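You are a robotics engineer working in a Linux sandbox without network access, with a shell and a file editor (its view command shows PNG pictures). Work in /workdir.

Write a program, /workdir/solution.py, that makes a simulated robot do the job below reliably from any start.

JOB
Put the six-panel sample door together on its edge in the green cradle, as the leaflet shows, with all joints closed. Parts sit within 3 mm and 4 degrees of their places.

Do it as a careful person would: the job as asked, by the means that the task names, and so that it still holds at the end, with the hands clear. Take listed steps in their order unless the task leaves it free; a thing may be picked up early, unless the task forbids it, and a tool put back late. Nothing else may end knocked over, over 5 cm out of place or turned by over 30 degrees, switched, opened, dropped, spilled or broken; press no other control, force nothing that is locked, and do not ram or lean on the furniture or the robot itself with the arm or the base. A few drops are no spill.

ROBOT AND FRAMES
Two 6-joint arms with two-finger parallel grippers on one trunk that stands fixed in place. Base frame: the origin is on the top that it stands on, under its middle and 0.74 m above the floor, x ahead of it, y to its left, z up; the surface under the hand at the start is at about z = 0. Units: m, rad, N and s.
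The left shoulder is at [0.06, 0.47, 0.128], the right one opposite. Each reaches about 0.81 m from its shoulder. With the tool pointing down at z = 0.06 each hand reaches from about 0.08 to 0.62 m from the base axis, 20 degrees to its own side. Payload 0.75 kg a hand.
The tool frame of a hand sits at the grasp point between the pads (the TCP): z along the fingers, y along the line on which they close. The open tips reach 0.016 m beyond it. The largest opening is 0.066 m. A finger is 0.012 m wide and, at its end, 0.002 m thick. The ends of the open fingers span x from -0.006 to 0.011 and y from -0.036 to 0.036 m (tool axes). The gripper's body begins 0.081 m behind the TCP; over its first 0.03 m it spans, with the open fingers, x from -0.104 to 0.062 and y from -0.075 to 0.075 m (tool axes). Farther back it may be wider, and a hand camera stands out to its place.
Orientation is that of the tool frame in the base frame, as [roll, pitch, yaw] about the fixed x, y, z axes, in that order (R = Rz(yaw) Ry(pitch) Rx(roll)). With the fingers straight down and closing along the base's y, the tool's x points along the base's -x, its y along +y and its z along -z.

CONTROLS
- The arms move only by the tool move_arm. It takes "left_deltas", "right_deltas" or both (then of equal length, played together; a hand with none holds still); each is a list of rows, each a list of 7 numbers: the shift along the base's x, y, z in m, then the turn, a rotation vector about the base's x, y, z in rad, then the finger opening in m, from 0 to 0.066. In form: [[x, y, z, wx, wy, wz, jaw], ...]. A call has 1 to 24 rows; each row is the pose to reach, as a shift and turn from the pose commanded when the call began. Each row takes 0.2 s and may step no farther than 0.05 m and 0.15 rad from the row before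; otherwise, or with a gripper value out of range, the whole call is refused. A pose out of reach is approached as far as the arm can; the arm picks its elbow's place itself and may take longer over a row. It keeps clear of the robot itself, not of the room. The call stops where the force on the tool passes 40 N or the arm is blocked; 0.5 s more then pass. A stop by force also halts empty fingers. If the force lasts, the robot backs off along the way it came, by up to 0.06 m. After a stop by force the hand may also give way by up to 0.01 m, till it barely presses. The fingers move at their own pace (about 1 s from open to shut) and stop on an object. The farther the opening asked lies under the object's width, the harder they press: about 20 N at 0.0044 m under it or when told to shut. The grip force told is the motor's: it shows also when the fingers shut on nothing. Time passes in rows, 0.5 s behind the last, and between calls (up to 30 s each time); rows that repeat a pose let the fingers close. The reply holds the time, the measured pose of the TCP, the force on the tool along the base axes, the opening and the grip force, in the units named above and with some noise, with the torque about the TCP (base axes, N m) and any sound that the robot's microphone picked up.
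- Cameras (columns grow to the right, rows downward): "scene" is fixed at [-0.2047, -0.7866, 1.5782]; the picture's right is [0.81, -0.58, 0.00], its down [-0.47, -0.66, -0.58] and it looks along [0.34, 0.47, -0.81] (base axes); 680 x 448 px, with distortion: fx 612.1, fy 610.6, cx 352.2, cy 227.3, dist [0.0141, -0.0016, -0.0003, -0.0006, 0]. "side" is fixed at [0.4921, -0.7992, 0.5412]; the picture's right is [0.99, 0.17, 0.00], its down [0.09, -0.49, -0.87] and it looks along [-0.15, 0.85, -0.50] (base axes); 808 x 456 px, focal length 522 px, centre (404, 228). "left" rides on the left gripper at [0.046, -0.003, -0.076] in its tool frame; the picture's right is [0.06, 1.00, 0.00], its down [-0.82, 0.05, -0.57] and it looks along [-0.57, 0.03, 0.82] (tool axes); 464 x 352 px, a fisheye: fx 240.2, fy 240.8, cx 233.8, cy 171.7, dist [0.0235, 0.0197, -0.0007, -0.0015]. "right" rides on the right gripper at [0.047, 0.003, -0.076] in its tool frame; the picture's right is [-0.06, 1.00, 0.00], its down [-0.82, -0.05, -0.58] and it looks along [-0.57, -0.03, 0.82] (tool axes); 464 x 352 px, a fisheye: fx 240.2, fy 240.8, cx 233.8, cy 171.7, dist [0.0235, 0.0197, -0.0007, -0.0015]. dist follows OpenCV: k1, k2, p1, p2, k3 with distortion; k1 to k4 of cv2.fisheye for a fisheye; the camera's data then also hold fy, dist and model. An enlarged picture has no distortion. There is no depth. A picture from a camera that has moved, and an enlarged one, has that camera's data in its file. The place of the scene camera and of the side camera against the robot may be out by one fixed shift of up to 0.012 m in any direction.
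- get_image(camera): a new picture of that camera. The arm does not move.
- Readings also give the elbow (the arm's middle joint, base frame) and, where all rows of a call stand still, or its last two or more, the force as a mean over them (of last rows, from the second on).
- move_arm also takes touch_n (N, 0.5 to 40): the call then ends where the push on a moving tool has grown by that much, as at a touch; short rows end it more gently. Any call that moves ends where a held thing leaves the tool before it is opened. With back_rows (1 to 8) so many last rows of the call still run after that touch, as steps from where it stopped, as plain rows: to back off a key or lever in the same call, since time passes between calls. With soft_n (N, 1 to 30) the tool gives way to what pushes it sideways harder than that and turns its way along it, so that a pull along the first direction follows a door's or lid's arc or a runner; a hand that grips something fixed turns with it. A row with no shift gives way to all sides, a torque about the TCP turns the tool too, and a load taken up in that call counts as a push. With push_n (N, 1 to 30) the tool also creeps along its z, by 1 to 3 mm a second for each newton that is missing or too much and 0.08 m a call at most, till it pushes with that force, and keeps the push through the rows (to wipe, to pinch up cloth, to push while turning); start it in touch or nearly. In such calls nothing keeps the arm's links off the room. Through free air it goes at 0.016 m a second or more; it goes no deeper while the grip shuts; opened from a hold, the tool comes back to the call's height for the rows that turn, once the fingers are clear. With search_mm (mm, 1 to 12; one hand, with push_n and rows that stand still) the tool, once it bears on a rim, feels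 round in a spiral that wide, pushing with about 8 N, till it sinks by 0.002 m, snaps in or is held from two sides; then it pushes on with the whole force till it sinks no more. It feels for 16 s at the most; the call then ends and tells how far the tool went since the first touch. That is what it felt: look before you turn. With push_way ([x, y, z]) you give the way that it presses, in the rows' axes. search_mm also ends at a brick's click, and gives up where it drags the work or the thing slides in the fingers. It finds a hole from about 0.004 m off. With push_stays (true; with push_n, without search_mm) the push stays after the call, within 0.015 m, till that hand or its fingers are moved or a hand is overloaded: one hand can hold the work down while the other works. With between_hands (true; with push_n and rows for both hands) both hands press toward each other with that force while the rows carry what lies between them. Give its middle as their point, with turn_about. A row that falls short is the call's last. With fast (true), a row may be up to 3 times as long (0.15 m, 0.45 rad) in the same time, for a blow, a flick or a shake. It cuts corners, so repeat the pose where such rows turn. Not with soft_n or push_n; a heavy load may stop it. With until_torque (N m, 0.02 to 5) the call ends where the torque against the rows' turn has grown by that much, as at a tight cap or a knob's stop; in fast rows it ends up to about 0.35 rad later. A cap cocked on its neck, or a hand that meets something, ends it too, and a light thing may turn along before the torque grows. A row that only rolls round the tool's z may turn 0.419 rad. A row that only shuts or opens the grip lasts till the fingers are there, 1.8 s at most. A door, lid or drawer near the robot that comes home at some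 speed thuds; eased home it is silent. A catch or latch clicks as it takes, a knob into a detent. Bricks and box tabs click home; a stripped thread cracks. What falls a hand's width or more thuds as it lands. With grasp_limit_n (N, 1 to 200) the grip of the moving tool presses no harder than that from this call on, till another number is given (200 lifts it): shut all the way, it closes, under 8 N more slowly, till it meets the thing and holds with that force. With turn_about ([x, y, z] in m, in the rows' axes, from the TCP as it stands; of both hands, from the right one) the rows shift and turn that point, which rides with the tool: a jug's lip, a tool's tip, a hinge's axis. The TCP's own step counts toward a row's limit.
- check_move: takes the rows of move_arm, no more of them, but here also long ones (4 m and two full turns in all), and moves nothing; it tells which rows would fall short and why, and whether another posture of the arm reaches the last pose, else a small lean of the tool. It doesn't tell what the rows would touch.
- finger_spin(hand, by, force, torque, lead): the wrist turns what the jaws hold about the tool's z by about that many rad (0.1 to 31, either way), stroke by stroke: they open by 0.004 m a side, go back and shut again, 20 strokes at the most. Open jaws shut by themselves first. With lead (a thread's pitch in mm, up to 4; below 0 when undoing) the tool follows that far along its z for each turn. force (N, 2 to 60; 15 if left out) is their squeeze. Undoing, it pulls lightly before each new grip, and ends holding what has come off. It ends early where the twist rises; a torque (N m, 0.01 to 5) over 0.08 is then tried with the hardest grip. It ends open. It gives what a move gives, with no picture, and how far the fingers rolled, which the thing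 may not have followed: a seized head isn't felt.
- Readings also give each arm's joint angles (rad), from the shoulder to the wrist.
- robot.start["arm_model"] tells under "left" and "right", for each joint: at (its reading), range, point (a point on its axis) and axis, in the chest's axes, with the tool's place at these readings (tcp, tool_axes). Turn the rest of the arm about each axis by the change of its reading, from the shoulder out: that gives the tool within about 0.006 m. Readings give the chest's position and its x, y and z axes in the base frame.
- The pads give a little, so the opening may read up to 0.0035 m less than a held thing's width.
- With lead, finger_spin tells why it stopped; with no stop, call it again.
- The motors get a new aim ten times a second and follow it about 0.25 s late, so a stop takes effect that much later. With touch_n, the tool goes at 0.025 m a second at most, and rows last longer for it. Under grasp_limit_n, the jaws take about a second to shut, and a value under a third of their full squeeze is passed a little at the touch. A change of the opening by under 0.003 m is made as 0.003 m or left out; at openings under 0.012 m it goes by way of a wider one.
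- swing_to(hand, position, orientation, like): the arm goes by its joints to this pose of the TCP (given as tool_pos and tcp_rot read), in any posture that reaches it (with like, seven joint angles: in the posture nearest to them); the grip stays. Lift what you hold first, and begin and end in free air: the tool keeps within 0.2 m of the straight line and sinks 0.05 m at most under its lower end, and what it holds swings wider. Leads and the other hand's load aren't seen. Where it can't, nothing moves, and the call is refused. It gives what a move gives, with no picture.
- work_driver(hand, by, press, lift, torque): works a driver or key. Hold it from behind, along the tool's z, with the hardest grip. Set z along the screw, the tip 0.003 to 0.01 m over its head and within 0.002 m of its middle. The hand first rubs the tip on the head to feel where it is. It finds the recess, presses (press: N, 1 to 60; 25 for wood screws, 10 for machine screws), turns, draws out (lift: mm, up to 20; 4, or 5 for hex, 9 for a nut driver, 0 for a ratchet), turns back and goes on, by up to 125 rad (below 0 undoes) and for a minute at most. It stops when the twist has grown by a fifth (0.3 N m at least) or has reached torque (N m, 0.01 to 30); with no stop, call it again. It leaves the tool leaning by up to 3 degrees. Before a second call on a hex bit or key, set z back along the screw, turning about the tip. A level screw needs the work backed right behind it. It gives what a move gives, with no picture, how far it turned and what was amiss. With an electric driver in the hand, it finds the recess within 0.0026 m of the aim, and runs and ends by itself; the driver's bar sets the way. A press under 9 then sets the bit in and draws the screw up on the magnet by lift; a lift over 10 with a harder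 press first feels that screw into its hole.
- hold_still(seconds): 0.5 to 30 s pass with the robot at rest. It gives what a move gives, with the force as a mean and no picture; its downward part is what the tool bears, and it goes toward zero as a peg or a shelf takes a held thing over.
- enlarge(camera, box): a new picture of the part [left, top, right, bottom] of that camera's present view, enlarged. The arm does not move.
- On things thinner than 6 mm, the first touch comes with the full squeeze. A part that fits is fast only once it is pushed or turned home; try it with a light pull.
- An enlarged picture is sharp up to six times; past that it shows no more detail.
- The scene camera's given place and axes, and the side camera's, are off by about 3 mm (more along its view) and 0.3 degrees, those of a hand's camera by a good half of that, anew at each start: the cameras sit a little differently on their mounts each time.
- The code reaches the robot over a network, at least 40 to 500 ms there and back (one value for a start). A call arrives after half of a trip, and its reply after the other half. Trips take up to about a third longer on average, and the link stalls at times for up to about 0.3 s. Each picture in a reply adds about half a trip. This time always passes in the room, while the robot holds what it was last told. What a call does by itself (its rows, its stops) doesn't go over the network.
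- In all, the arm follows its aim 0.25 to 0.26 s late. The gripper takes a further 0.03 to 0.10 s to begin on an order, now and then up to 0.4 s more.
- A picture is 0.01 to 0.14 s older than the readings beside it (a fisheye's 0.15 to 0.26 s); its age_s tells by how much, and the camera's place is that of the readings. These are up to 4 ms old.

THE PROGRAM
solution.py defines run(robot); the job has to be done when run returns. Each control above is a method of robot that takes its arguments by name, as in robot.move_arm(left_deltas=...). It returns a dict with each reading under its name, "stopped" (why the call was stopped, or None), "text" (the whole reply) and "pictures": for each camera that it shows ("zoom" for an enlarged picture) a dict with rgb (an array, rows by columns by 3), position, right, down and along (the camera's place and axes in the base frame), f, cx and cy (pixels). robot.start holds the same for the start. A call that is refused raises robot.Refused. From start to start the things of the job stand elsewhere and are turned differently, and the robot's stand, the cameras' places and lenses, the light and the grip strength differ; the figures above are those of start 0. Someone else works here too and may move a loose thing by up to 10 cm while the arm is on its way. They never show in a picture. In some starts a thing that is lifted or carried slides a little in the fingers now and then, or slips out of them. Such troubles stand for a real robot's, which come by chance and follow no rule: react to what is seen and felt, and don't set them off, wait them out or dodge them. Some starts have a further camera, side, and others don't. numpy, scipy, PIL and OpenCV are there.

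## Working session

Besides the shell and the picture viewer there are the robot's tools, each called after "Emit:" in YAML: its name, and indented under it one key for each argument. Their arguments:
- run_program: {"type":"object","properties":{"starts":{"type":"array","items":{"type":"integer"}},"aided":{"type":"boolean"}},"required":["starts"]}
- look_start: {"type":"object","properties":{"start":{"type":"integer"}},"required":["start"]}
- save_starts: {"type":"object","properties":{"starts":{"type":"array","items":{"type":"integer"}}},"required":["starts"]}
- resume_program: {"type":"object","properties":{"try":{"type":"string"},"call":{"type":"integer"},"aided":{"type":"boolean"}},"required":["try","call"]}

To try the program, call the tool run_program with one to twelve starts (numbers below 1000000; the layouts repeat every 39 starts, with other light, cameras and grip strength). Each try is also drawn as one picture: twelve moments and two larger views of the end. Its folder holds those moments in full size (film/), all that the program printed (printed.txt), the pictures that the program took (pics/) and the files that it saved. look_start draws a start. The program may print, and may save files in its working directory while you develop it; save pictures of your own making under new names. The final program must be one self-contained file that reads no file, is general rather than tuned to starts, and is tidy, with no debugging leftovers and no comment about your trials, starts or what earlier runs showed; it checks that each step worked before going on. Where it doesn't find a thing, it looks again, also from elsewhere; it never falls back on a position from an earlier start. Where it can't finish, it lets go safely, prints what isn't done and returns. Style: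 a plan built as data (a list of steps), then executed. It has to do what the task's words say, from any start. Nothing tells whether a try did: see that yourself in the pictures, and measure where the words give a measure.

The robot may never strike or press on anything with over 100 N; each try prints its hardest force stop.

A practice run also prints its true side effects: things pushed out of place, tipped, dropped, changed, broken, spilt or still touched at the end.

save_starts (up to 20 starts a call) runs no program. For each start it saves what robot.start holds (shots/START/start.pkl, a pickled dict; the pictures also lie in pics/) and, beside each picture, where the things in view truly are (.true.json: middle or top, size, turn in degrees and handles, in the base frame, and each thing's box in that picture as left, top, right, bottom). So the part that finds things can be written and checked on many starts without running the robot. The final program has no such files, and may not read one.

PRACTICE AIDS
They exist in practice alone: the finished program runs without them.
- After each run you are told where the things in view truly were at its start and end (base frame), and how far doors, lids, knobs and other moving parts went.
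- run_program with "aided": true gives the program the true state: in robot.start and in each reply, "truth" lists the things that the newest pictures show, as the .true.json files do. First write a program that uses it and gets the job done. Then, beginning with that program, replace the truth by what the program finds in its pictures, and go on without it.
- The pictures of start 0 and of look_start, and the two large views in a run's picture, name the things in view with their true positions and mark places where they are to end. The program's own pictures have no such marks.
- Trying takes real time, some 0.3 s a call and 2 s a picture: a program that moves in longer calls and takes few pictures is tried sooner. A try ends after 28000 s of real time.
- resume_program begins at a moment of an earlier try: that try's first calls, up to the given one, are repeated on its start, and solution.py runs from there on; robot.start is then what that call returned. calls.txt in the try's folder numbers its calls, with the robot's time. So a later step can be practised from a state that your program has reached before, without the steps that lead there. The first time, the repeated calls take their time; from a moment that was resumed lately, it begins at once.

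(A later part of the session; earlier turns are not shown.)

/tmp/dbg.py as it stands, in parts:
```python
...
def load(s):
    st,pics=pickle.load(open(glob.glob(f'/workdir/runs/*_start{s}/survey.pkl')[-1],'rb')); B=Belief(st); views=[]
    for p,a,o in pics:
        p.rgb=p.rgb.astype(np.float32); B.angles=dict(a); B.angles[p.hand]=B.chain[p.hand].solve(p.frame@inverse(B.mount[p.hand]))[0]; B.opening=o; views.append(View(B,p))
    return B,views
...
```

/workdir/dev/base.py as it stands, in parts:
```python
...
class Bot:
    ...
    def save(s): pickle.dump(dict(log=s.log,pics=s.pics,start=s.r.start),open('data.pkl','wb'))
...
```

```bash
cd /workdir; cut -c1-210 runs/011_start0/log.txt | sed -n '1,135p'
```

```text
   0    0.0 survey
  33   63.2 see l  dT [1.7 0.3] 
  34   63.2 see l  dT [0.2 0.1] 
  36   68.2 see l  dT [1.9 0.2] 
  37   68.2 see l  dT [0.3 0.1] 
  39   73.3 see l  dT [0.6 0.2] 
  40   73.3 see l  dT [0.1 0.1] 
  42   77.9 see l  dT [0.3 0.0] 
  43   77.9 see l  dT [0.7 0.1] 
  45   81.6 see l  dT [1.0 0.3] 
  46   81.6 see l  dT [0.0 0.0] 
  48   86.2 see l  dT [1.1 0.3] 
  49   86.2 see l  dT [0.1 0.0] 
  51   92.0 see l longmu:6 dT [1.6 0.2] 
  52   92.0 see l endrai:1 dT [0.0 0.0] 
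  52   92.0 CHECKPOINT 0
  52   92.0 STEP 0 bottom stile
  52   92.0 pick stile cost 6.5 left w32 at [-30 -3 0] z[0.17 0.98 0.00] meet [346 -52 195] next w20 at [15 0 6] z[-0.50 0.00 -0.87]
  52   92.0  grasp left stile 
  53   93.8   jaw l 66 -> 65.9 F 0.0
  55   98.2   see l  dT [0.6 0.1] 
  56   99.5   jaw l 44 -> 44.1 F 0.2
  58  100.9   see l  dT [0.4 0.0] 
  59  102.2   settle 0 0.4 [-0.3 0.1 -0.2 -0.1 -0.0 -0.3] -> [-0.3 0.1 -0.2 -0.1 -0.0 -0.3]
  61  104.7   settle 1 0.6 [0.1 0.7 1.5 -0.1 0.0 -0.1] -> [-0.2 0.6 0.3 0.1 0.0 -0.1]
  62  105.8   jaw l 0 -> 32.0 F 19.4
  63  107.6  push l lag [-0.9 1.7 -5.6 0.5 0.2 -0.0] F [0.5 0.0 -3.1] 
  64  107.6  see l *stile:9 dT [0.2 0.1] slip [0.2 -0.2 0.8 0.1 -0.4 -0.0] 
  64  107.6 hand_over stile cost 4.9 left w32 at [-30 -3 0] z[0.17 0.99 0.00] meet [231 -59 264] next w20 at [15 0 6] z[-0.50 0.00 -0.87]
  66  110.3  see l *stile:8 dT [0.8 0.1] slip [0.1 0.0 -0.6 0.2 -0.7 -0.0] 
  66  110.3  grasp right stile 
  67  111.2   jaw r 66 -> 65.9 F 0.1
  69  114.0   see r leafle:5 *stile:9 dT [1.8 0.4] slip [0.2 -1.0 -0.8 -0.1 1.0 -1.3] 
  70  115.3   jaw r 32 -> 32.0 F 0.2
  72  116.8   see r *stile:9 dT [0.7 0.1] slip [0.0 -0.5 -0.4 0.2 0.0 -0.3] 
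  73  118.2   settle 0 0.6 [0.6 0.2 -0.4 -0.0 -0.3 0.3] -> [0.6 0.2 -0.4 -0.0 -0.3 0.3]
  75  120.7   settle 1 0.8 [-0.3 -0.1 1.2 0.3 0.0 0.1] -> [-0.2 0.2 0.9 0.3 -0.2 -0.0]
  76  121.8   jaw r 0 -> 19.5 F 20.1
  77  122.8  jaw l 44 -> 43.7 F 0.1
  78  124.5  push l lag [0.4 1.3 6.5 -0.5 -0.1 0.1] F [0.0 0.0 -0.3] 
  79  124.5  see r *stile:9 dT [0.1 0.1] slip [-1.1 -0.5 -1.4 0.1 -1.5 -0.3] 
  80  129.5 fit bottom stile stile
  82  132.3  see r *stile:9 dT [1.3 0.2] slip [-0.2 0.1 0.4 0.1 -0.4 -0.1] off [3.9 -3.9 42.0 -0.8 -0.8 0.2] sd [0.6 0.4 0.4 0.9 0.2 0.2]
  84  135.8  see l *stile:9 dT [0.9 0.3] slip [-0.0 -0.3 -0.6 1.2 -0.0 -0.5] off [4.0 -3.2 42.9 0.3 -0.8 0.1] sd [0.6 0.3 0.3 0.7 0.1 0.2]
  85  135.8  see r *stile:9 dT [0.4 0.1] slip [-0.1 -0.0 0.2 -0.0 0.0 -0.0] off [2.6 -2.5 43.3 0.5 -0.7 0.2] sd [0.5 0.3 0.3 0.7 0.1 0.1]
  87  137.4  see l *stile:9 dT [0.2 0.0] slip [0.1 -0.0 -0.1 0.1 0.1 -0.1] off [-1.2 -0.1 30.3 -0.0 0.0 0.2] sd [0.5 0.3 0.3 0.6 0.1 0.1]
  88  137.4  see r *stile:9 dT [0.2 0.0] slip [-0.1 0.0 0.1 -0.1 -0.0 0.0] off [-1.4 0.5 30.7 0.0 0.0 0.2] sd [0.5 0.2 0.2 0.5 0.1 0.1]
  96  146.9  settle 8 0.8 [0.5 1.4 5.7 0.0 -0.0 0.2] -> [-0.3 -0.1 -0.9 -0.2 -0.0 0.0]
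  97  148.9  push r lag [0.0 1.4 0.8 0.1 0.1 0.0] F [0.5 0.6 -0.3] off [-1.4 -0.0 12.4 -0.0 0.2 0.1] sd [0.6 0.4 0.4 0.6 0.1 0.1]
  98  148.9  see r *stile:9 dT [0.4 0.1] slip [0.1 -0.0 -0.1 0.0 0.1 -0.0] off [-1.1 0.5 12.6 -0.0 -0.1 0.1] sd [0.6 0.3 0.4 0.6 0.2 0.1]
  99  148.9  see l *stile:9 dT [0.1 0.0] slip [-0.0 0.0 0.1 -0.1 0.1 0.0] off [-1.2 0.5 12.5 -0.1 -0.2 0.1] sd [0.6 0.2 0.2 0.5 0.1 0.1]
 100  148.9  see r *stile:9 dT [0.1 0.0] slip [-0.0 0.0 0.0 0.0 -0.0 -0.0] off [-1.2 0.5 12.5 -0.1 -0.2 0.1] sd [0.5 0.2 0.2 0.5 0.1 0.1]
 101  150.8  push r lag [0.6 1.4 1.7 -0.0 -0.1 0.1] F [0.5 0.5 -0.3] off [-1.5 0.5 1.6 0.1 -0.0 0.1] sd [0.6 0.3 0.3 0.5 0.1 0.1]
 102  152.1  push r lag [0.5 2.1 4.2 0.3 -0.1 0.2] F [-1.2 -1.7 6.7] off [-2.2 0.5 0.3 0.1 0.3 0.2] sd [0.6 0.3 0.3 0.5 0.1 0.1]
 103  152.1  see r *stile:9 dT [0.2 0.0] slip [-0.0 -0.0 -0.1 0.0 0.2 0.0] off [-1.9 0.8 0.4 0.2 0.0 0.2] sd [0.6 0.2 0.3 0.6 0.2 0.1]
 104  152.1  see l *stile:9 dT [0.1 0.0] slip [0.0 -0.0 -0.0 0.2 0.1 -0.1] off [-1.9 0.8 0.4 0.4 -0.1 0.2] sd [0.6 0.2 0.2 0.5 0.1 0.1]
 105  152.1  see r *stile:9 dT [0.1 0.0] slip [0.0 0.0 0.0 0.0 0.0 0.0] off [-1.9 0.9 0.3 0.4 -0.1 0.1] sd [0.6 0.2 0.2 0.5 0.1 0.1]
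 106  153.4  jaw r 32 -> 31.6 F 0.0
 107  155.4  push r lag [-1.0 -0.3 -5.6 -0.3 0.2 0.5] F [-0.6 -0.2 -1.4] off [-1.9 0.9 0.3 0.4 -0.1 0.1] sd [0.6 0.2 0.2 0.5 0.1 0.1]
 108  155.4  see l  dT [0.0 0.0] off [-0.0 0.3 0.5 0.5 -0.3 -0.1] sd [0.7 0.5 0.5 0.6 0.3 0.4]
 109  155.4  see r  dT [0.2 0.1] off [-0.4 0.5 0.5 0.4 -0.2 0.1] sd [0.4 0.2 0.3 0.5 0.2 0.1]
 109  155.4 CHECKPOINT 1
 109  155.4 STEP 1 left end rail
 109  155.4 pick end rail cost 0.8 left w36 at [0 2 0] z[0.00 -0.98 0.17]
 110  159.8  grasp left end rail 
 111  160.7   jaw l 66 -> 65.9 F 0.0
 113  163.5   see l  dT [0.3 0.0] 
 114  164.6   jaw l 48 -> 48.0 F 0.1
 116  166.1   see l  dT [0.8 0.1] 
 117  167.4   settle 0 0.6 [-0.0 0.7 0.4 0.0 -0.0 0.2] -> [-0.0 0.7 0.4 0.0 -0.0 0.2]
 119  169.9   settle 1 0.9 [0.8 -1.0 -0.1 -0.2 -0.0 -0.0] -> [0.6 0.7 0.1 0.3 0.1 -0.4]
 120  171.4   jaw l 0 -> 35.5 F 19.4
 121  173.1  push l lag [-0.6 0.5 -0.8 0.1 0.2 -0.1] F [0.2 0.5 -1.9] 
 122  173.1  see l *endrai:9 dT [0.4 0.1] slip [0.1 -0.4 0.3 0.9 -0.2 0.1] 
 122  173.1 fit left end rail end rail
 124  177.1  see l *endrai:9 shortm:5 dT [0.0 0.0] slip [0.2 0.1 0.3 0.3 -0.3 0.1] off [0.9 -0.7 46.1 -0.5 0.1 -0.5] sd [0.7 0.7 0.6 0.4 0.2 0.6]
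 126  182.4  see r *endrai:9 dT [1.7 0.2] slip [-0.3 -0.0 -0.5 0.1 0.6 0.1] off [-0.0 -2.1 46.5 -1.3 0.3 -0.6] sd [0.4 0.4 0.3 0.2 0.1 0.4]
 127  182.4  see l *endrai:9 shortm:5 dT [0.1 0.0] slip [0.0 0.0 0.1 0.0 -0.1 0.0] off [-0.4 -2.4 45.9 -1.2 0.5 -0.7] sd [0.4 0.4 0.3 0.2 0.1 0.4]
 129  184.0  see r *endrai:9 dT [0.3 0.1] slip [-0.0 -0.0 0.1 -0.2 0.0 -0.0] off [0.4 0.3 31.1 0.1 0.1 0.2] sd [0.4 0.3 0.3 0.1 0.1 0.3]
 130  184.0  see l *endrai:9 shortm:6 dT [0.1 0.0] slip [0.0 0.0 0.0 -0.0 -0.1 -0.0] off [0.4 1.1 31.4 0.1 0.1 0.3] sd [0.4 0.3 0.3 0.1 0.1 0.3]
 132  186.7  settle 2 0.6 [1.3 -0.2 7.4 0.1 -0.1 0.3] -> [0.3 0.1 0.2 -0.1 0.1 -0.1]
 133  188.9  push l lag [0.9 0.5 -0.2 0.1 -0.2 0.1] F [1.3 -0.1 -0.6] off [-0.5 0.8 10.3 0.2 0.1 0.1] sd [0.5 0.4 0.4 0.2 0.1 0.3]
 134  188.9  see l *endrai:9 dT [0.1 0.0] slip [0.2 0.0 0.3 0.0 -0.4 -0.1] off [-0.5 2.0 10.7 0.5 -0.1 0.2] sd [0.5 0.5 0.5 0.4 0.2 0.4]
 135  188.9  see r *endrai:9 dT [0.2 0.1] slip [-0.1 -0.0 -0.3 -0.0 0.2 0.1] off [-0.7 1.0 10.4 0.3 0.1 0.2] sd [0.4 0.4 0.3 0.2 0.1 0.3]
 136  188.9  see l *endrai:9 dT [0.0 0.0] slip [-0.0 0.0 0.1 -0.0 -0.0 -0.0] off [-0.8 1.1 10.3 0.3 0.1 0.2] sd [0.4 0.4 0.3 0.2 0.1 0.3]
 137  190.6  push l lag [0.6 -0.4 0.0 0.2 -0.4 -0.1] F [0.2 0.3 0.5] off [0.4 0.7 0.2 0.4 0.2 -0.1] sd [0.4 0.4 0.4 0.2 0.1 0.3]
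 138  192.0  push l lag [0.4 -0.4 2.5 0.2 -0.5 -0.1] F [-1.7 1.5 5.1] off [0.4 0.5 -1.5 0.5 0.2 -0.1] sd [0.4 0.4 0.4 0.2 0.1 0.3]
 139  192.0  see l *endrai:9 dT [0.7 0.2] slip [0.4 0.0 0.0 -0.0 -0.1 0.1] off [-0.1 1.4 -0.8 0.6 0.1 -0.1] sd [0.3 0.5 0.3 0.4 0.2 0.4]
 140  192.0  see r leafle:6 *endrai:8 dT [0.4 0.1] slip [-0.2 -0.0 -0.2 -0.2 0.4 0.1] off [0.1 1.1 -0.5 0.2 0.2 0.1] sd [0.3 0.3 0.2 0.2 0.1 0.3]
 141  192.0  see l *endrai:9 dT [0.2 0.0] slip [-0.0 0.0 0.0 0.0 -0.1 -0.0] off [0.0 1.1 -0.5 0.2 0.2 0.0] sd [0.2 0.3 0.2 0.1 0.1 0.3]
 142  193.3  jaw l 48 -> 47.6 F 0.0
 143  195.1  push l lag [0.6 -1.5 1.3 -0.0 -0.0 -0.0] F [0.2 -0.1 -1.4] off [0.0 1.1 -0.5 0.2 0.2 0.0] sd [0.2 0.3 0.2 0.1 0.1 0.3]
 144  195.1  see r  dT [0.0 0.0] off [0.4 0.1 -0.3 -0.2 0.1 0.2] sd [0.4 0.4 0.3 0.2 0.2 0.4]
 145  195.1  see l shortm:5 dT [0.8 0.0] off [0.1 0.5 -0.3 0.0 0.2 -0.0] sd [0.3 0.3 0.2 0.2 0.1 0.4]
 145  195.1 CHECKPOINT 2
 145  195.1 STEP 2 left middle rail
 145  195.1 pick middle rail cost 0.7 left w32 at [0 -2 0] z[0.00 0.98 0.17]
 146  201.1  grasp left middle rail 
 147  202.1   jaw l 66 -> 65.5 F 0.0
 149  207.3   see l  dT [0.6 0.1] 
 150  208.4   jaw l 44 -> 44.5 F 0.1
 152  209.8   see l  dT [0.9 0.0] 
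 153  211.2   settle 0 0.8 [0.2 -0.3 1.1 0.0 -0.0 -0.2] -> [0.2 -0.3 1.1 0.0 -0.0 -0.2]
 156  214.9   settle 2 0.7 [-1.0 0.2 1.0 -0.1 0.0 -0.1] -> [-0.7 0.6 0.1 0.0 -0.1 -0.1]
 157  215.8   jaw l 0 -> 31.6 F 19.9
 158  217.6  push l lag [-1.3 0.3 -2.3 0.0 -0.1 0.0] F [-0.3 -0.3 -2.3] 
 159  217.6  see l *middle:9 dT [0.4 0.0] slip [0.0 -0.2 0.8 0.3 -0.4 0.1] 
 159  217.6 fit left middle rail middle rail
 162  224.4  see l leafle:5 *middle:9 dT [0.6 0.2] slip [0.1 0.0 0.4 0.1 -0.3 0.0] off [2.8 1.2 47.0 -0.1 0.5 -0.6] sd [0.6 0.6 0.6 0.4 0.2 0.6]
 164  227.3  see r leafle:5 *middle:9 dT [0.9 0.2] slip [-0.3 0.0 -0.6 0.4 0.7 0.0] off [3.0 -0.2 46.9 -0.7 0.6 -1.0] sd [0.4 0.3 0.5 0.2 0.2 0.4]
 165  227.3  see l leafle:5 *middle:9 dT [0.1 0.1] slip [0.1 0.0 0.1 -0.0 -0.2 0.0] off [2.8 -0.2 46.3 -0.6 0.8 -1.0] sd [0.4 0.3 0.5 0.2 0.1 0.4]
 167  229.0  see r leafle:6 *middle:9 dT [0.3 0.0] slip [-0.0 -0.0 0.0 0.1 0.0 -0.0] off [-0.7 -0.7 29.6 -0.3 -0.0 -0.3] sd [0.4 0.3 0.4 0.1 0.1 0.3]
 168  229.0  see l leafle:5 *middle:9 dT [0.4 0.1] slip [-0.0 -0.0 -0.0 0.1 0.0 0.0] off [-0.6 -0.1 30.5 -0.2 -0.0 -0.3] sd [0.3 0.2 0.3 0.1 0.1 0.3]
 170  231.5  settle 2 1.0 [-0.3 0.5 6.5 -0.0 0.2 -0.3] -> [-0.4 -0.3 -0.7 -0.1 0.1 -0.3]
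 171  233.4  push l lag [0.3 1.6 2.1 0.1 -0.3 0.4] F [-0.6 0.5 2.2] off [-1.8 0.2 12.6 0.3 0.1 0.4] sd [0.4 0.4 0.4 0.1 0.1 0.3]
 172  233.4  see l leafle:5 *middle:9 dT [0.2 0.1] slip [0.3 0.0 0.4 -0.1 -0.7 0.0] off [-1.6 1.3 12.8 1.0 0.1 0.5] sd [0.4 0.4 0.3 0.4 0.1 0.4]
 173  233.4  see r *middle:9 dT [0.5 0.0] slip [-0.2 -0.0 -0.6 0.2 0.6 0.0] off [-1.4 0.2 13.1 0.4 0.1 0.3] sd [0.3 0.2 0.2 0.1 0.1 0.3]
 174  233.4  see l leafle:6 *middle:9 dT [0.2 0.0] slip [-0.0 0.0 0.1 0.0 -0.1 0.0] off [-1.4 0.1 13.2 0.5 0.1 0.3] sd [0.3 0.2 0.2 0.1 0.1 0.3]
 175  235.4  push l lag [0.3 -0.5 11.8 0.2 -1.8 -0.0] F [-2.0 3.8 11.2] off [0.5 0.4 11.9 1.7 0.3 -0.0] sd [0.3 0.3 0.3 0.1 0.1 0.3]
 176  237.0  push l lag [0.6 -0.2 15.7 -0.4 -2.1 0.2] F [-2.0 3.1 11.4] off [0.1 0.7 11.8 2.1 -0.3 0.2] sd [0.3 0.3 0.3 0.1 0.1 0.3]
 177  237.0  see l leafle:5 *middle:9 dT [0.1 0.0] slip [-0.3 0.1 0.3 -0.3 2.0 1.2] off [-0.3 1.7 13.0 0.1 0.8 0.3] sd [0.3 0.4 0.3 0.4 0.1 0.4]
 178  237.0  see r *middle:9 dT [0.3 0.0] slip [-0.2 -0.1 -0.4 0.1 0.6 0.1] off [-0.1 1.3 13.1 -0.5 1.0 0.3] sd [0.3 0.2 0.2 0.1 0.1 0.3]
 179  237.0  see l leafle:5 *middle:9 dT [0.1 0.0] slip [-0.0 0.0 0.0 0.0 -0.1 0.0] off [-0.1 1.3 13.2 -0.5 1.0 0.2] sd [0.3 0.2 0.2 0.1 0.1 0.3]
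 180  238.3  jaw l 44 -> 44.5 F 0.1
 181  240.2  push l lag [0.1 -0.2 -1.8 0.1 0.1 -0.1] F [-0.2 -0.7 0.0] off [-0.1 1.3 13.2 -0.5 1.0 0.2] sd [0.3 0.2 0.2 0.1 0.1 0.3]
 182  240.2  see r leafle:6 middle:0 dT [0.0 0.0] off [-0.5 -0.4 -0.0 -0.0 -0.0 0.0] sd [0.7 0.5 2.0 0.7 0.7 0.5]
 183  240.2  see l leafle:5 middle:1 dT [0.5 0.1] off [-0.5 -0.4 -0.0 -0.0 -0.0 -0.0] sd [0.7 0.5 2.0 0.7 0.7 0.5]
 183  240.2 CHECKPOINT 3
 183  240.2 STEP 3 right middle rail
 183  240.2 pick middle rail cost 1.0 left w32 at [0 -2 0] z[0.00 0.98 0.17]
 184  243.4  grasp left middle rail 
 185  244.4   jaw l 66 -> 65.9 F 0.2
 187  249.1   see l  dT [0.7 0.1] 
 188  250.6   jaw l 44 -> 44.1 F 0.0
 190  252.1   see l  dT [0.8 0.0] 
```

View /workdir/runs/011_start0/film.png

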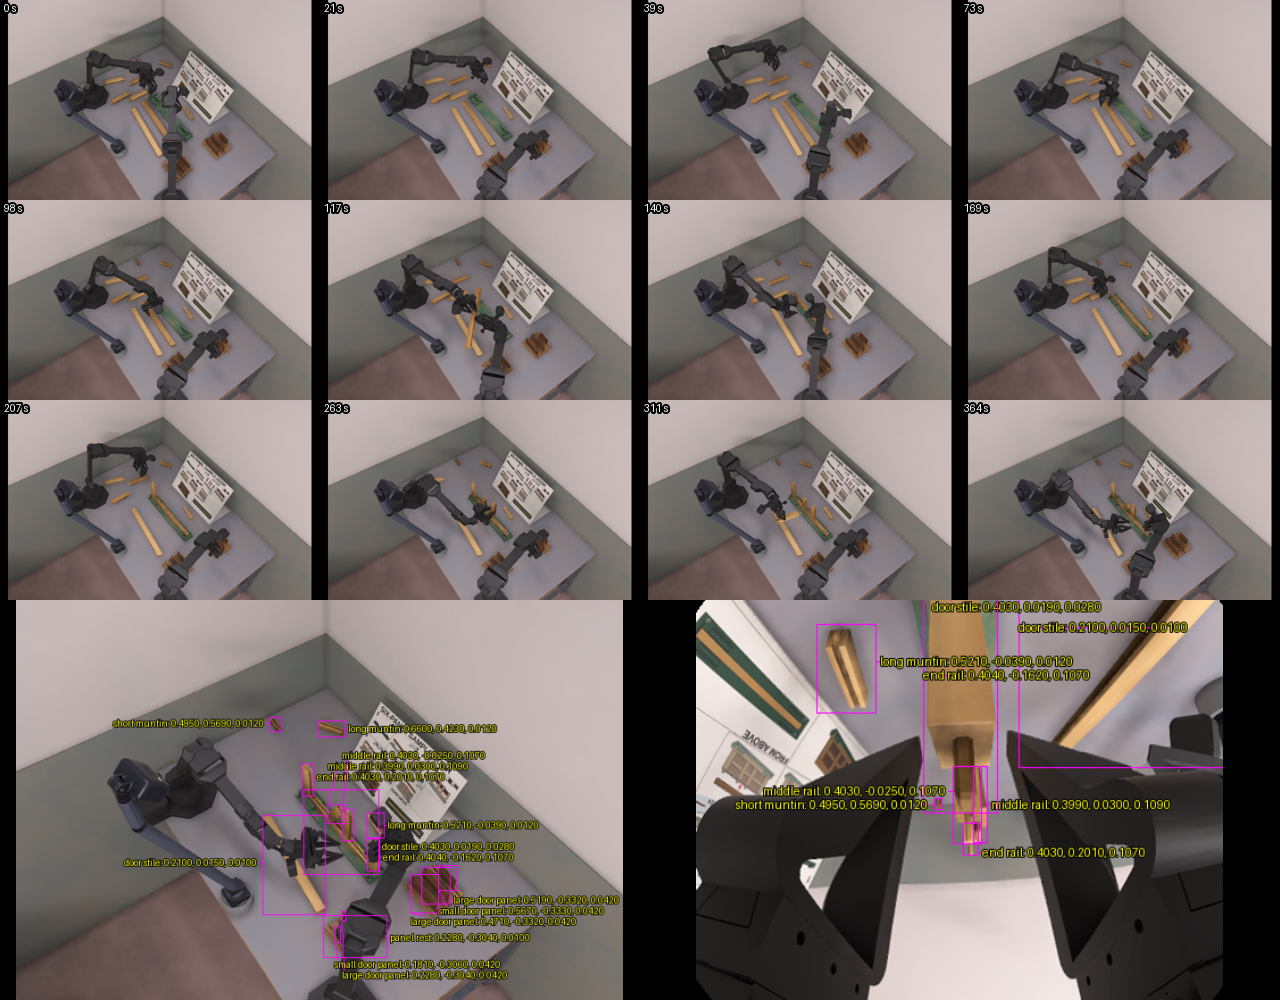

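```bash
cd /workdir; cut -c1-170 runs/011_start3/log.txt | tail -22 | grep -v '^ *File\|^    '; grep -E 'push|settle' runs/011_start0/log.txt | tail -22 | cut -c1-130 | grep -v 'settle 0'; python - <<'E'
import pickle,numpy as np
np.set_printoptions(precision=2,suppress=True,linewidth=200)
for s in (0,3):
  for k,sg in pickle.load(open(f'/workdir/runs/011_start{s}/sig.pkl','rb')):
    for p in sg:
        if np.ndim(p): 
            x=np.arange(29); r=p-np.polyval(np.polyfit(x,p,1),x); print(s,k,round(r.std(),3),(p-p.mean())[::2])
        else: print(s,k,'none')
E
cat > dev/ov.py <<'E'
import sys,glob; sys.path.insert(0,'/workdir/dev')
from PIL import Image
d=sys.argv[1]; ns=eval(sys.argv[2]); cols=int(sys.argv[3]) if len(sys.argv)>3 else 4; sz=int(sys.argv[4]) if len(sys.argv)>4 else 400
d=glob.glob(f'/workdir/runs/{d}')[-1]
import os
ims=[Image.open(f).resize((sz,sz),Image.LANCZOS) for n in ns if os.path.exists(f:=f'{d}/ov/{n:04d}.jpg')]
S=Image.new('RGB',(sz*cols,sz*((len(ims)+cols-1)//cols)))
for k,m in enumerate(ims): S.paste(m,((k%cols)*sz,(k//cols)*sz))
S.save('/tmp/m.png')
E
python dev/ov.py 011_start0 "[34,37,49,52,167,168,173,174]"
```

```text
 150  204.5   TROUBLE in grasp the jaws shut to 0 mm on a middle rail of 32 mm
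 150  204.5  TROUBLE in pick the jaws shut to 0 mm on a middle rail of 32 mm
 150  204.5 Traceback (most recent call last):
door.Trouble: the jaws shut to 0 mm on a middle rail of 32 mm

 175  235.4  push l lag [0.3 -0.5 11.8 0.2 -1.8 -0.0] F [-2.0 3.8 11.2] off [0.5 0.4 11.9 1.7 0.3 -0.0] sd [0.3 0.3 0.3 0.1 0.1 0.
 176  237.0  push l lag [0.6 -0.2 15.7 -0.4 -2.1 0.2] F [-2.0 3.1 11.4] off [0.1 0.7 11.8 2.1 -0.3 0.2] sd [0.3 0.3 0.3 0.1 0.1 0.
 181  240.2  push l lag [0.1 -0.2 -1.8 0.1 0.1 -0.1] F [-0.2 -0.7 0.0] off [-0.1 1.3 13.2 -0.5 1.0 0.2] sd [0.3 0.2 0.2 0.1 0.1 0.
 194  258.1  push l lag [0.9 -0.0 0.9 -0.1 -0.5 -0.1] F [-0.4 1.0 -1.6] 
 208  273.9  settle 5 0.9 [0.7 -1.3 7.5 -0.0 0.3 -0.1] -> [0.3 0.4 -0.3 0.0 0.0 0.3]
 209  276.2  push l lag [0.7 -0.8 1.7 0.1 -0.3 0.0] F [0.4 1.8 1.7] off [0.8 0.7 12.2 0.3 0.1 0.1] sd [0.4 0.4 0.4 0.2 0.2 0.3]
 213  278.3  push l lag [0.6 0.2 1.6 -0.1 -0.2 -0.2] F [1.4 -1.6 1.1] off [-0.1 0.6 1.7 0.2 -0.1 -0.1] sd [0.4 0.3 0.3 0.1 0.1 0.3
 214  279.7  push l lag [0.6 0.2 3.7 -0.3 -0.3 0.1] F [-1.0 3.2 3.1] off [-0.2 0.6 -0.3 0.3 -0.3 0.2] sd [0.4 0.3 0.3 0.1 0.1 0.3]
 219  282.9  push l lag [-0.1 -0.1 -2.8 0.2 -0.0 -0.2] F [-0.5 -0.5 -0.3] off [-0.3 1.0 0.1 -0.4 -0.2 0.1] sd [0.3 0.2 0.2 0.1 0.1
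 232  302.2   settle 1 0.6 [-1.2 -0.1 -0.5 0.1 0.3 -0.1] -> [0.5 -0.0 0.3 0.1 -0.0 0.2]
 234  305.1  push l lag [-0.3 -0.6 2.0 -0.2 -0.1 0.2] F [-0.9 0.4 -1.8] 
 247  322.9   settle 1 0.7 [0.1 0.7 -1.4 -0.1 0.0 0.0] -> [0.3 0.8 -0.1 0.1 0.1 -0.0]
 250  326.6  push l lag [-0.2 -0.9 1.1 0.1 -0.2 -0.1] F [-0.2 1.1 -1.1] 
 270  355.1  settle 8 2.7 [1.5 0.6 8.1 -0.2 -0.4 0.2] -> [1.3 0.9 0.1 0.1 -0.3 -0.2]
 271  357.1  push r lag [0.6 0.6 0.5 -0.0 -0.1 0.0] F [0.0 -0.3 0.0] off [-0.6 0.6 11.0 0.1 0.0 0.0] sd [0.4 0.4 0.4 0.1 0.1 0.3]
 275  358.9  push r lag [0.1 1.0 0.7 -0.1 0.0 0.2] F [0.1 0.8 0.5] off [-1.0 0.1 0.7 -0.0 -0.1 0.2] sd [0.3 0.3 0.3 0.1 0.1 0.3]
 276  360.2  push r lag [0.7 1.2 4.2 0.3 -0.0 -0.0] F [-0.3 -1.9 5.1] off [-1.4 0.7 0.3 0.0 0.3 -0.0] sd [0.3 0.3 0.3 0.1 0.1 0.3]
 281  363.3  push r lag [-1.4 0.1 -1.8 0.0 -0.0 0.4] F [-1.0 -0.3 -1.8] off [-0.8 1.0 0.3 -0.5 -0.6 0.2] sd [0.1 0.2 0.2 0.1 0.1 0
0 stile 0.159 [ 0.32  0.3   0.28  0.17 -0.23 -0.21 -0.18 -0.14 -0.11 -0.07 -0.02  0.03  0.01 -0.01 -0.03]
0 stile 0.021 [ 0.2   0.19  0.18  0.16  0.13  0.08  0.05  0.02 -0.01 -0.05 -0.12 -0.17 -0.2  -0.22 -0.25]
0 stile 0.201 [ 0.39  0.36  0.32  0.2  -0.28 -0.26 -0.24 -0.2  -0.17 -0.14 -0.03  0.07  0.06  0.03 -0.02]
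0 stile 0.024 [ 0.17  0.16  0.15  0.14  0.11  0.07  0.05  0.03  0.01 -0.05 -0.1  -0.15 -0.18 -0.2  -0.24]
0 end rail 0.171 [ 0.07  0.1   0.15  0.18  0.1  -0.08 -0.17 -0.19 -0.2  -0.22 -0.27  0.07  0.17  0.19  0.21]
0 end rail 0.016 [-0.14 -0.11 -0.08 -0.05 -0.03 -0.01  0.01  0.01  0.03  0.03  0.04  0.05  0.07  0.08  0.08]
0 end rail 0.239 [ 0.13  0.18  0.22  0.23 -0.06 -0.24 -0.31 -0.33 -0.33 -0.33 -0.05  0.21  0.24  0.25  0.28]
0 end rail none
3 stile 0.074 [ 0.2   0.15  0.14  0.1  -0.1  -0.1  -0.07 -0.06  0.    0.03  0.07 -0.08 -0.07 -0.07 -0.11]
3 stile 0.024 [ 0.2   0.18  0.17  0.14  0.1   0.06  0.01 -0.04 -0.06 -0.08 -0.11 -0.12 -0.13 -0.14 -0.16]
3 stile 0.211 [ 0.46  0.36  0.31  0.25 -0.27 -0.27 -0.26 -0.25 -0.19 -0.13 -0.01  0.07  0.04  0.03 -0.  ]
3 stile 0.01 [ 0.17  0.15  0.14  0.11  0.09  0.06  0.02 -0.02 -0.04 -0.06 -0.07 -0.1  -0.14 -0.15 -0.16]
3 end rail 0.159 [ 0.02  0.04  0.12  0.15  0.14 -0.02 -0.1  -0.12 -0.16 -0.23 -0.3   0.06  0.15  0.18  0.21]
3 end rail none
3 end rail 0.193 [ 0.08  0.09  0.19  0.2   0.15 -0.1  -0.16 -0.19 -0.2  -0.25 -0.32  0.02  0.19  0.22  0.22]
3 end rail 0.036 [-0.24 -0.16 -0.11 -0.08 -0.04 -0.    0.04  0.04  0.05  0.06  0.06  0.07  0.08  0.09  0.1 ]
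```

View /tmp/m.png

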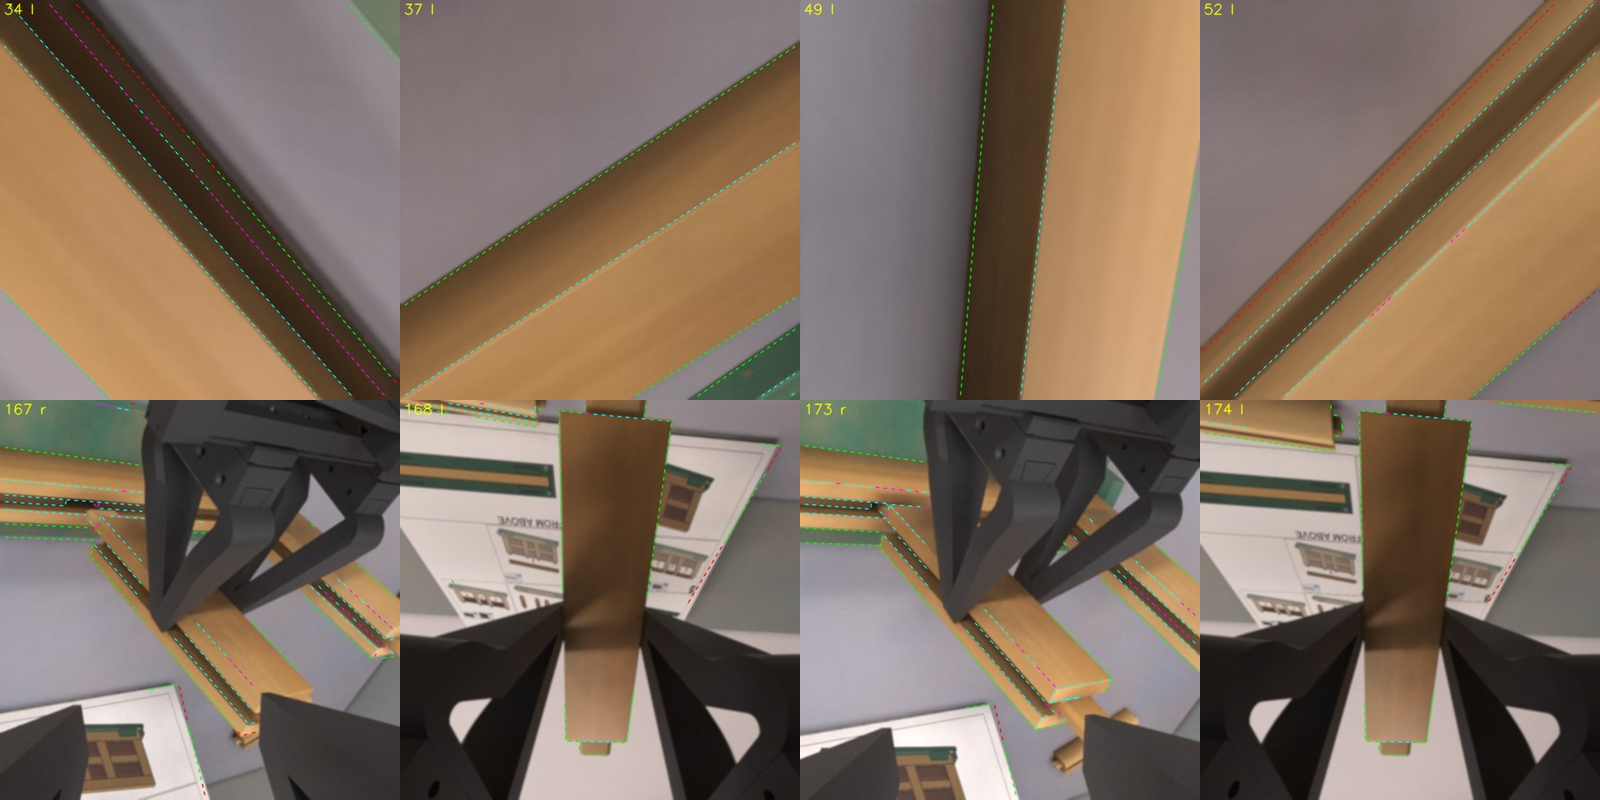

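```bash
cd /workdir; grep -n -B16 'TROUBLE in grasp' runs/011_start3/log.txt | cut -c1-200; python dev/ov.py 011_start3 "range(140,151)" 4 400; tail -12 runs/011_start3/calls.txt | cut -c1-200
```

```text
91- 136  183.7  jaw l 48 -> 47.5 F 0.1
92- 137  185.5  push l lag [0.4 0.4 -1.1 0.4 0.0 0.1] F [0.1 -0.3 -1.7] off [0.2 0.4 0.2 0.1 0.3 0.2] sd [0.2 0.2 0.2 0.1 0.1 0.3]
93- 138  185.5  see r  dT [0.0 0.0] off [0.3 0.2 -0.0 -0.3 -0.1 0.2] sd [0.4 0.3 0.4 0.2 0.2 0.3]
94- 139  185.5  see l  dT [0.4 0.1] off [0.5 0.1 0.2 -0.1 0.1 0.1] sd [0.2 0.2 0.2 0.1 0.1 0.3]
95- 139  185.5 CHECKPOINT 2
96- 139  185.5 STEP 2 left middle rail
97- 139  185.5 pick middle rail cost 0.8 left w32 at [0 -2 0] z[0.00 0.98 0.17]
98- 140  189.6  grasp left middle rail 
99- 141  190.6   jaw l 66 -> 65.5 F 0.0
100- 143  196.0   see l  dT [0.5 0.1] 
101- 144  197.3   jaw l 44 -> 43.7 F 0.0
102- 146  198.9   see l middle:0 dT [0.2 0.1] 
103- 147  200.4   settle 0 0.4 [0.5 -0.2 0.3 0.1 -0.1 0.0] -> [0.5 -0.2 0.3 0.1 -0.1 0.0]
104- 149  203.1   !! left stopped in row 4 (left hand): the force on the tool passed its limit at 45 N (the readings are from after the stop); the commanded pose is now the measured one [] F [0.0 -0.4
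105- 149  203.1   settle 1 inf [3.0 -1.3 14.7 -0.4 -1.0 0.2] -> [3.2 -1.0 14.8 -0.6 -1.0 0.3]
106- 150  204.5   jaw l 0 -> 0.0 F 14.2
107: 150  204.5   TROUBLE in grasp the jaws shut to 0 mm on a middle rail of 32 mm
139 185.7 s enlarge
140 189.6 s move_arm
141 190.6 s move_arm
142 196.0 s move_arm
143 196.1 s enlarge
144 197.3 s move_arm
145 198.9 s move_arm
146 198.9 s enlarge
147 200.4 s move_arm
148 201.8 s move_arm
149 203.1 s move_arm
150 204.5 s move_arm
```

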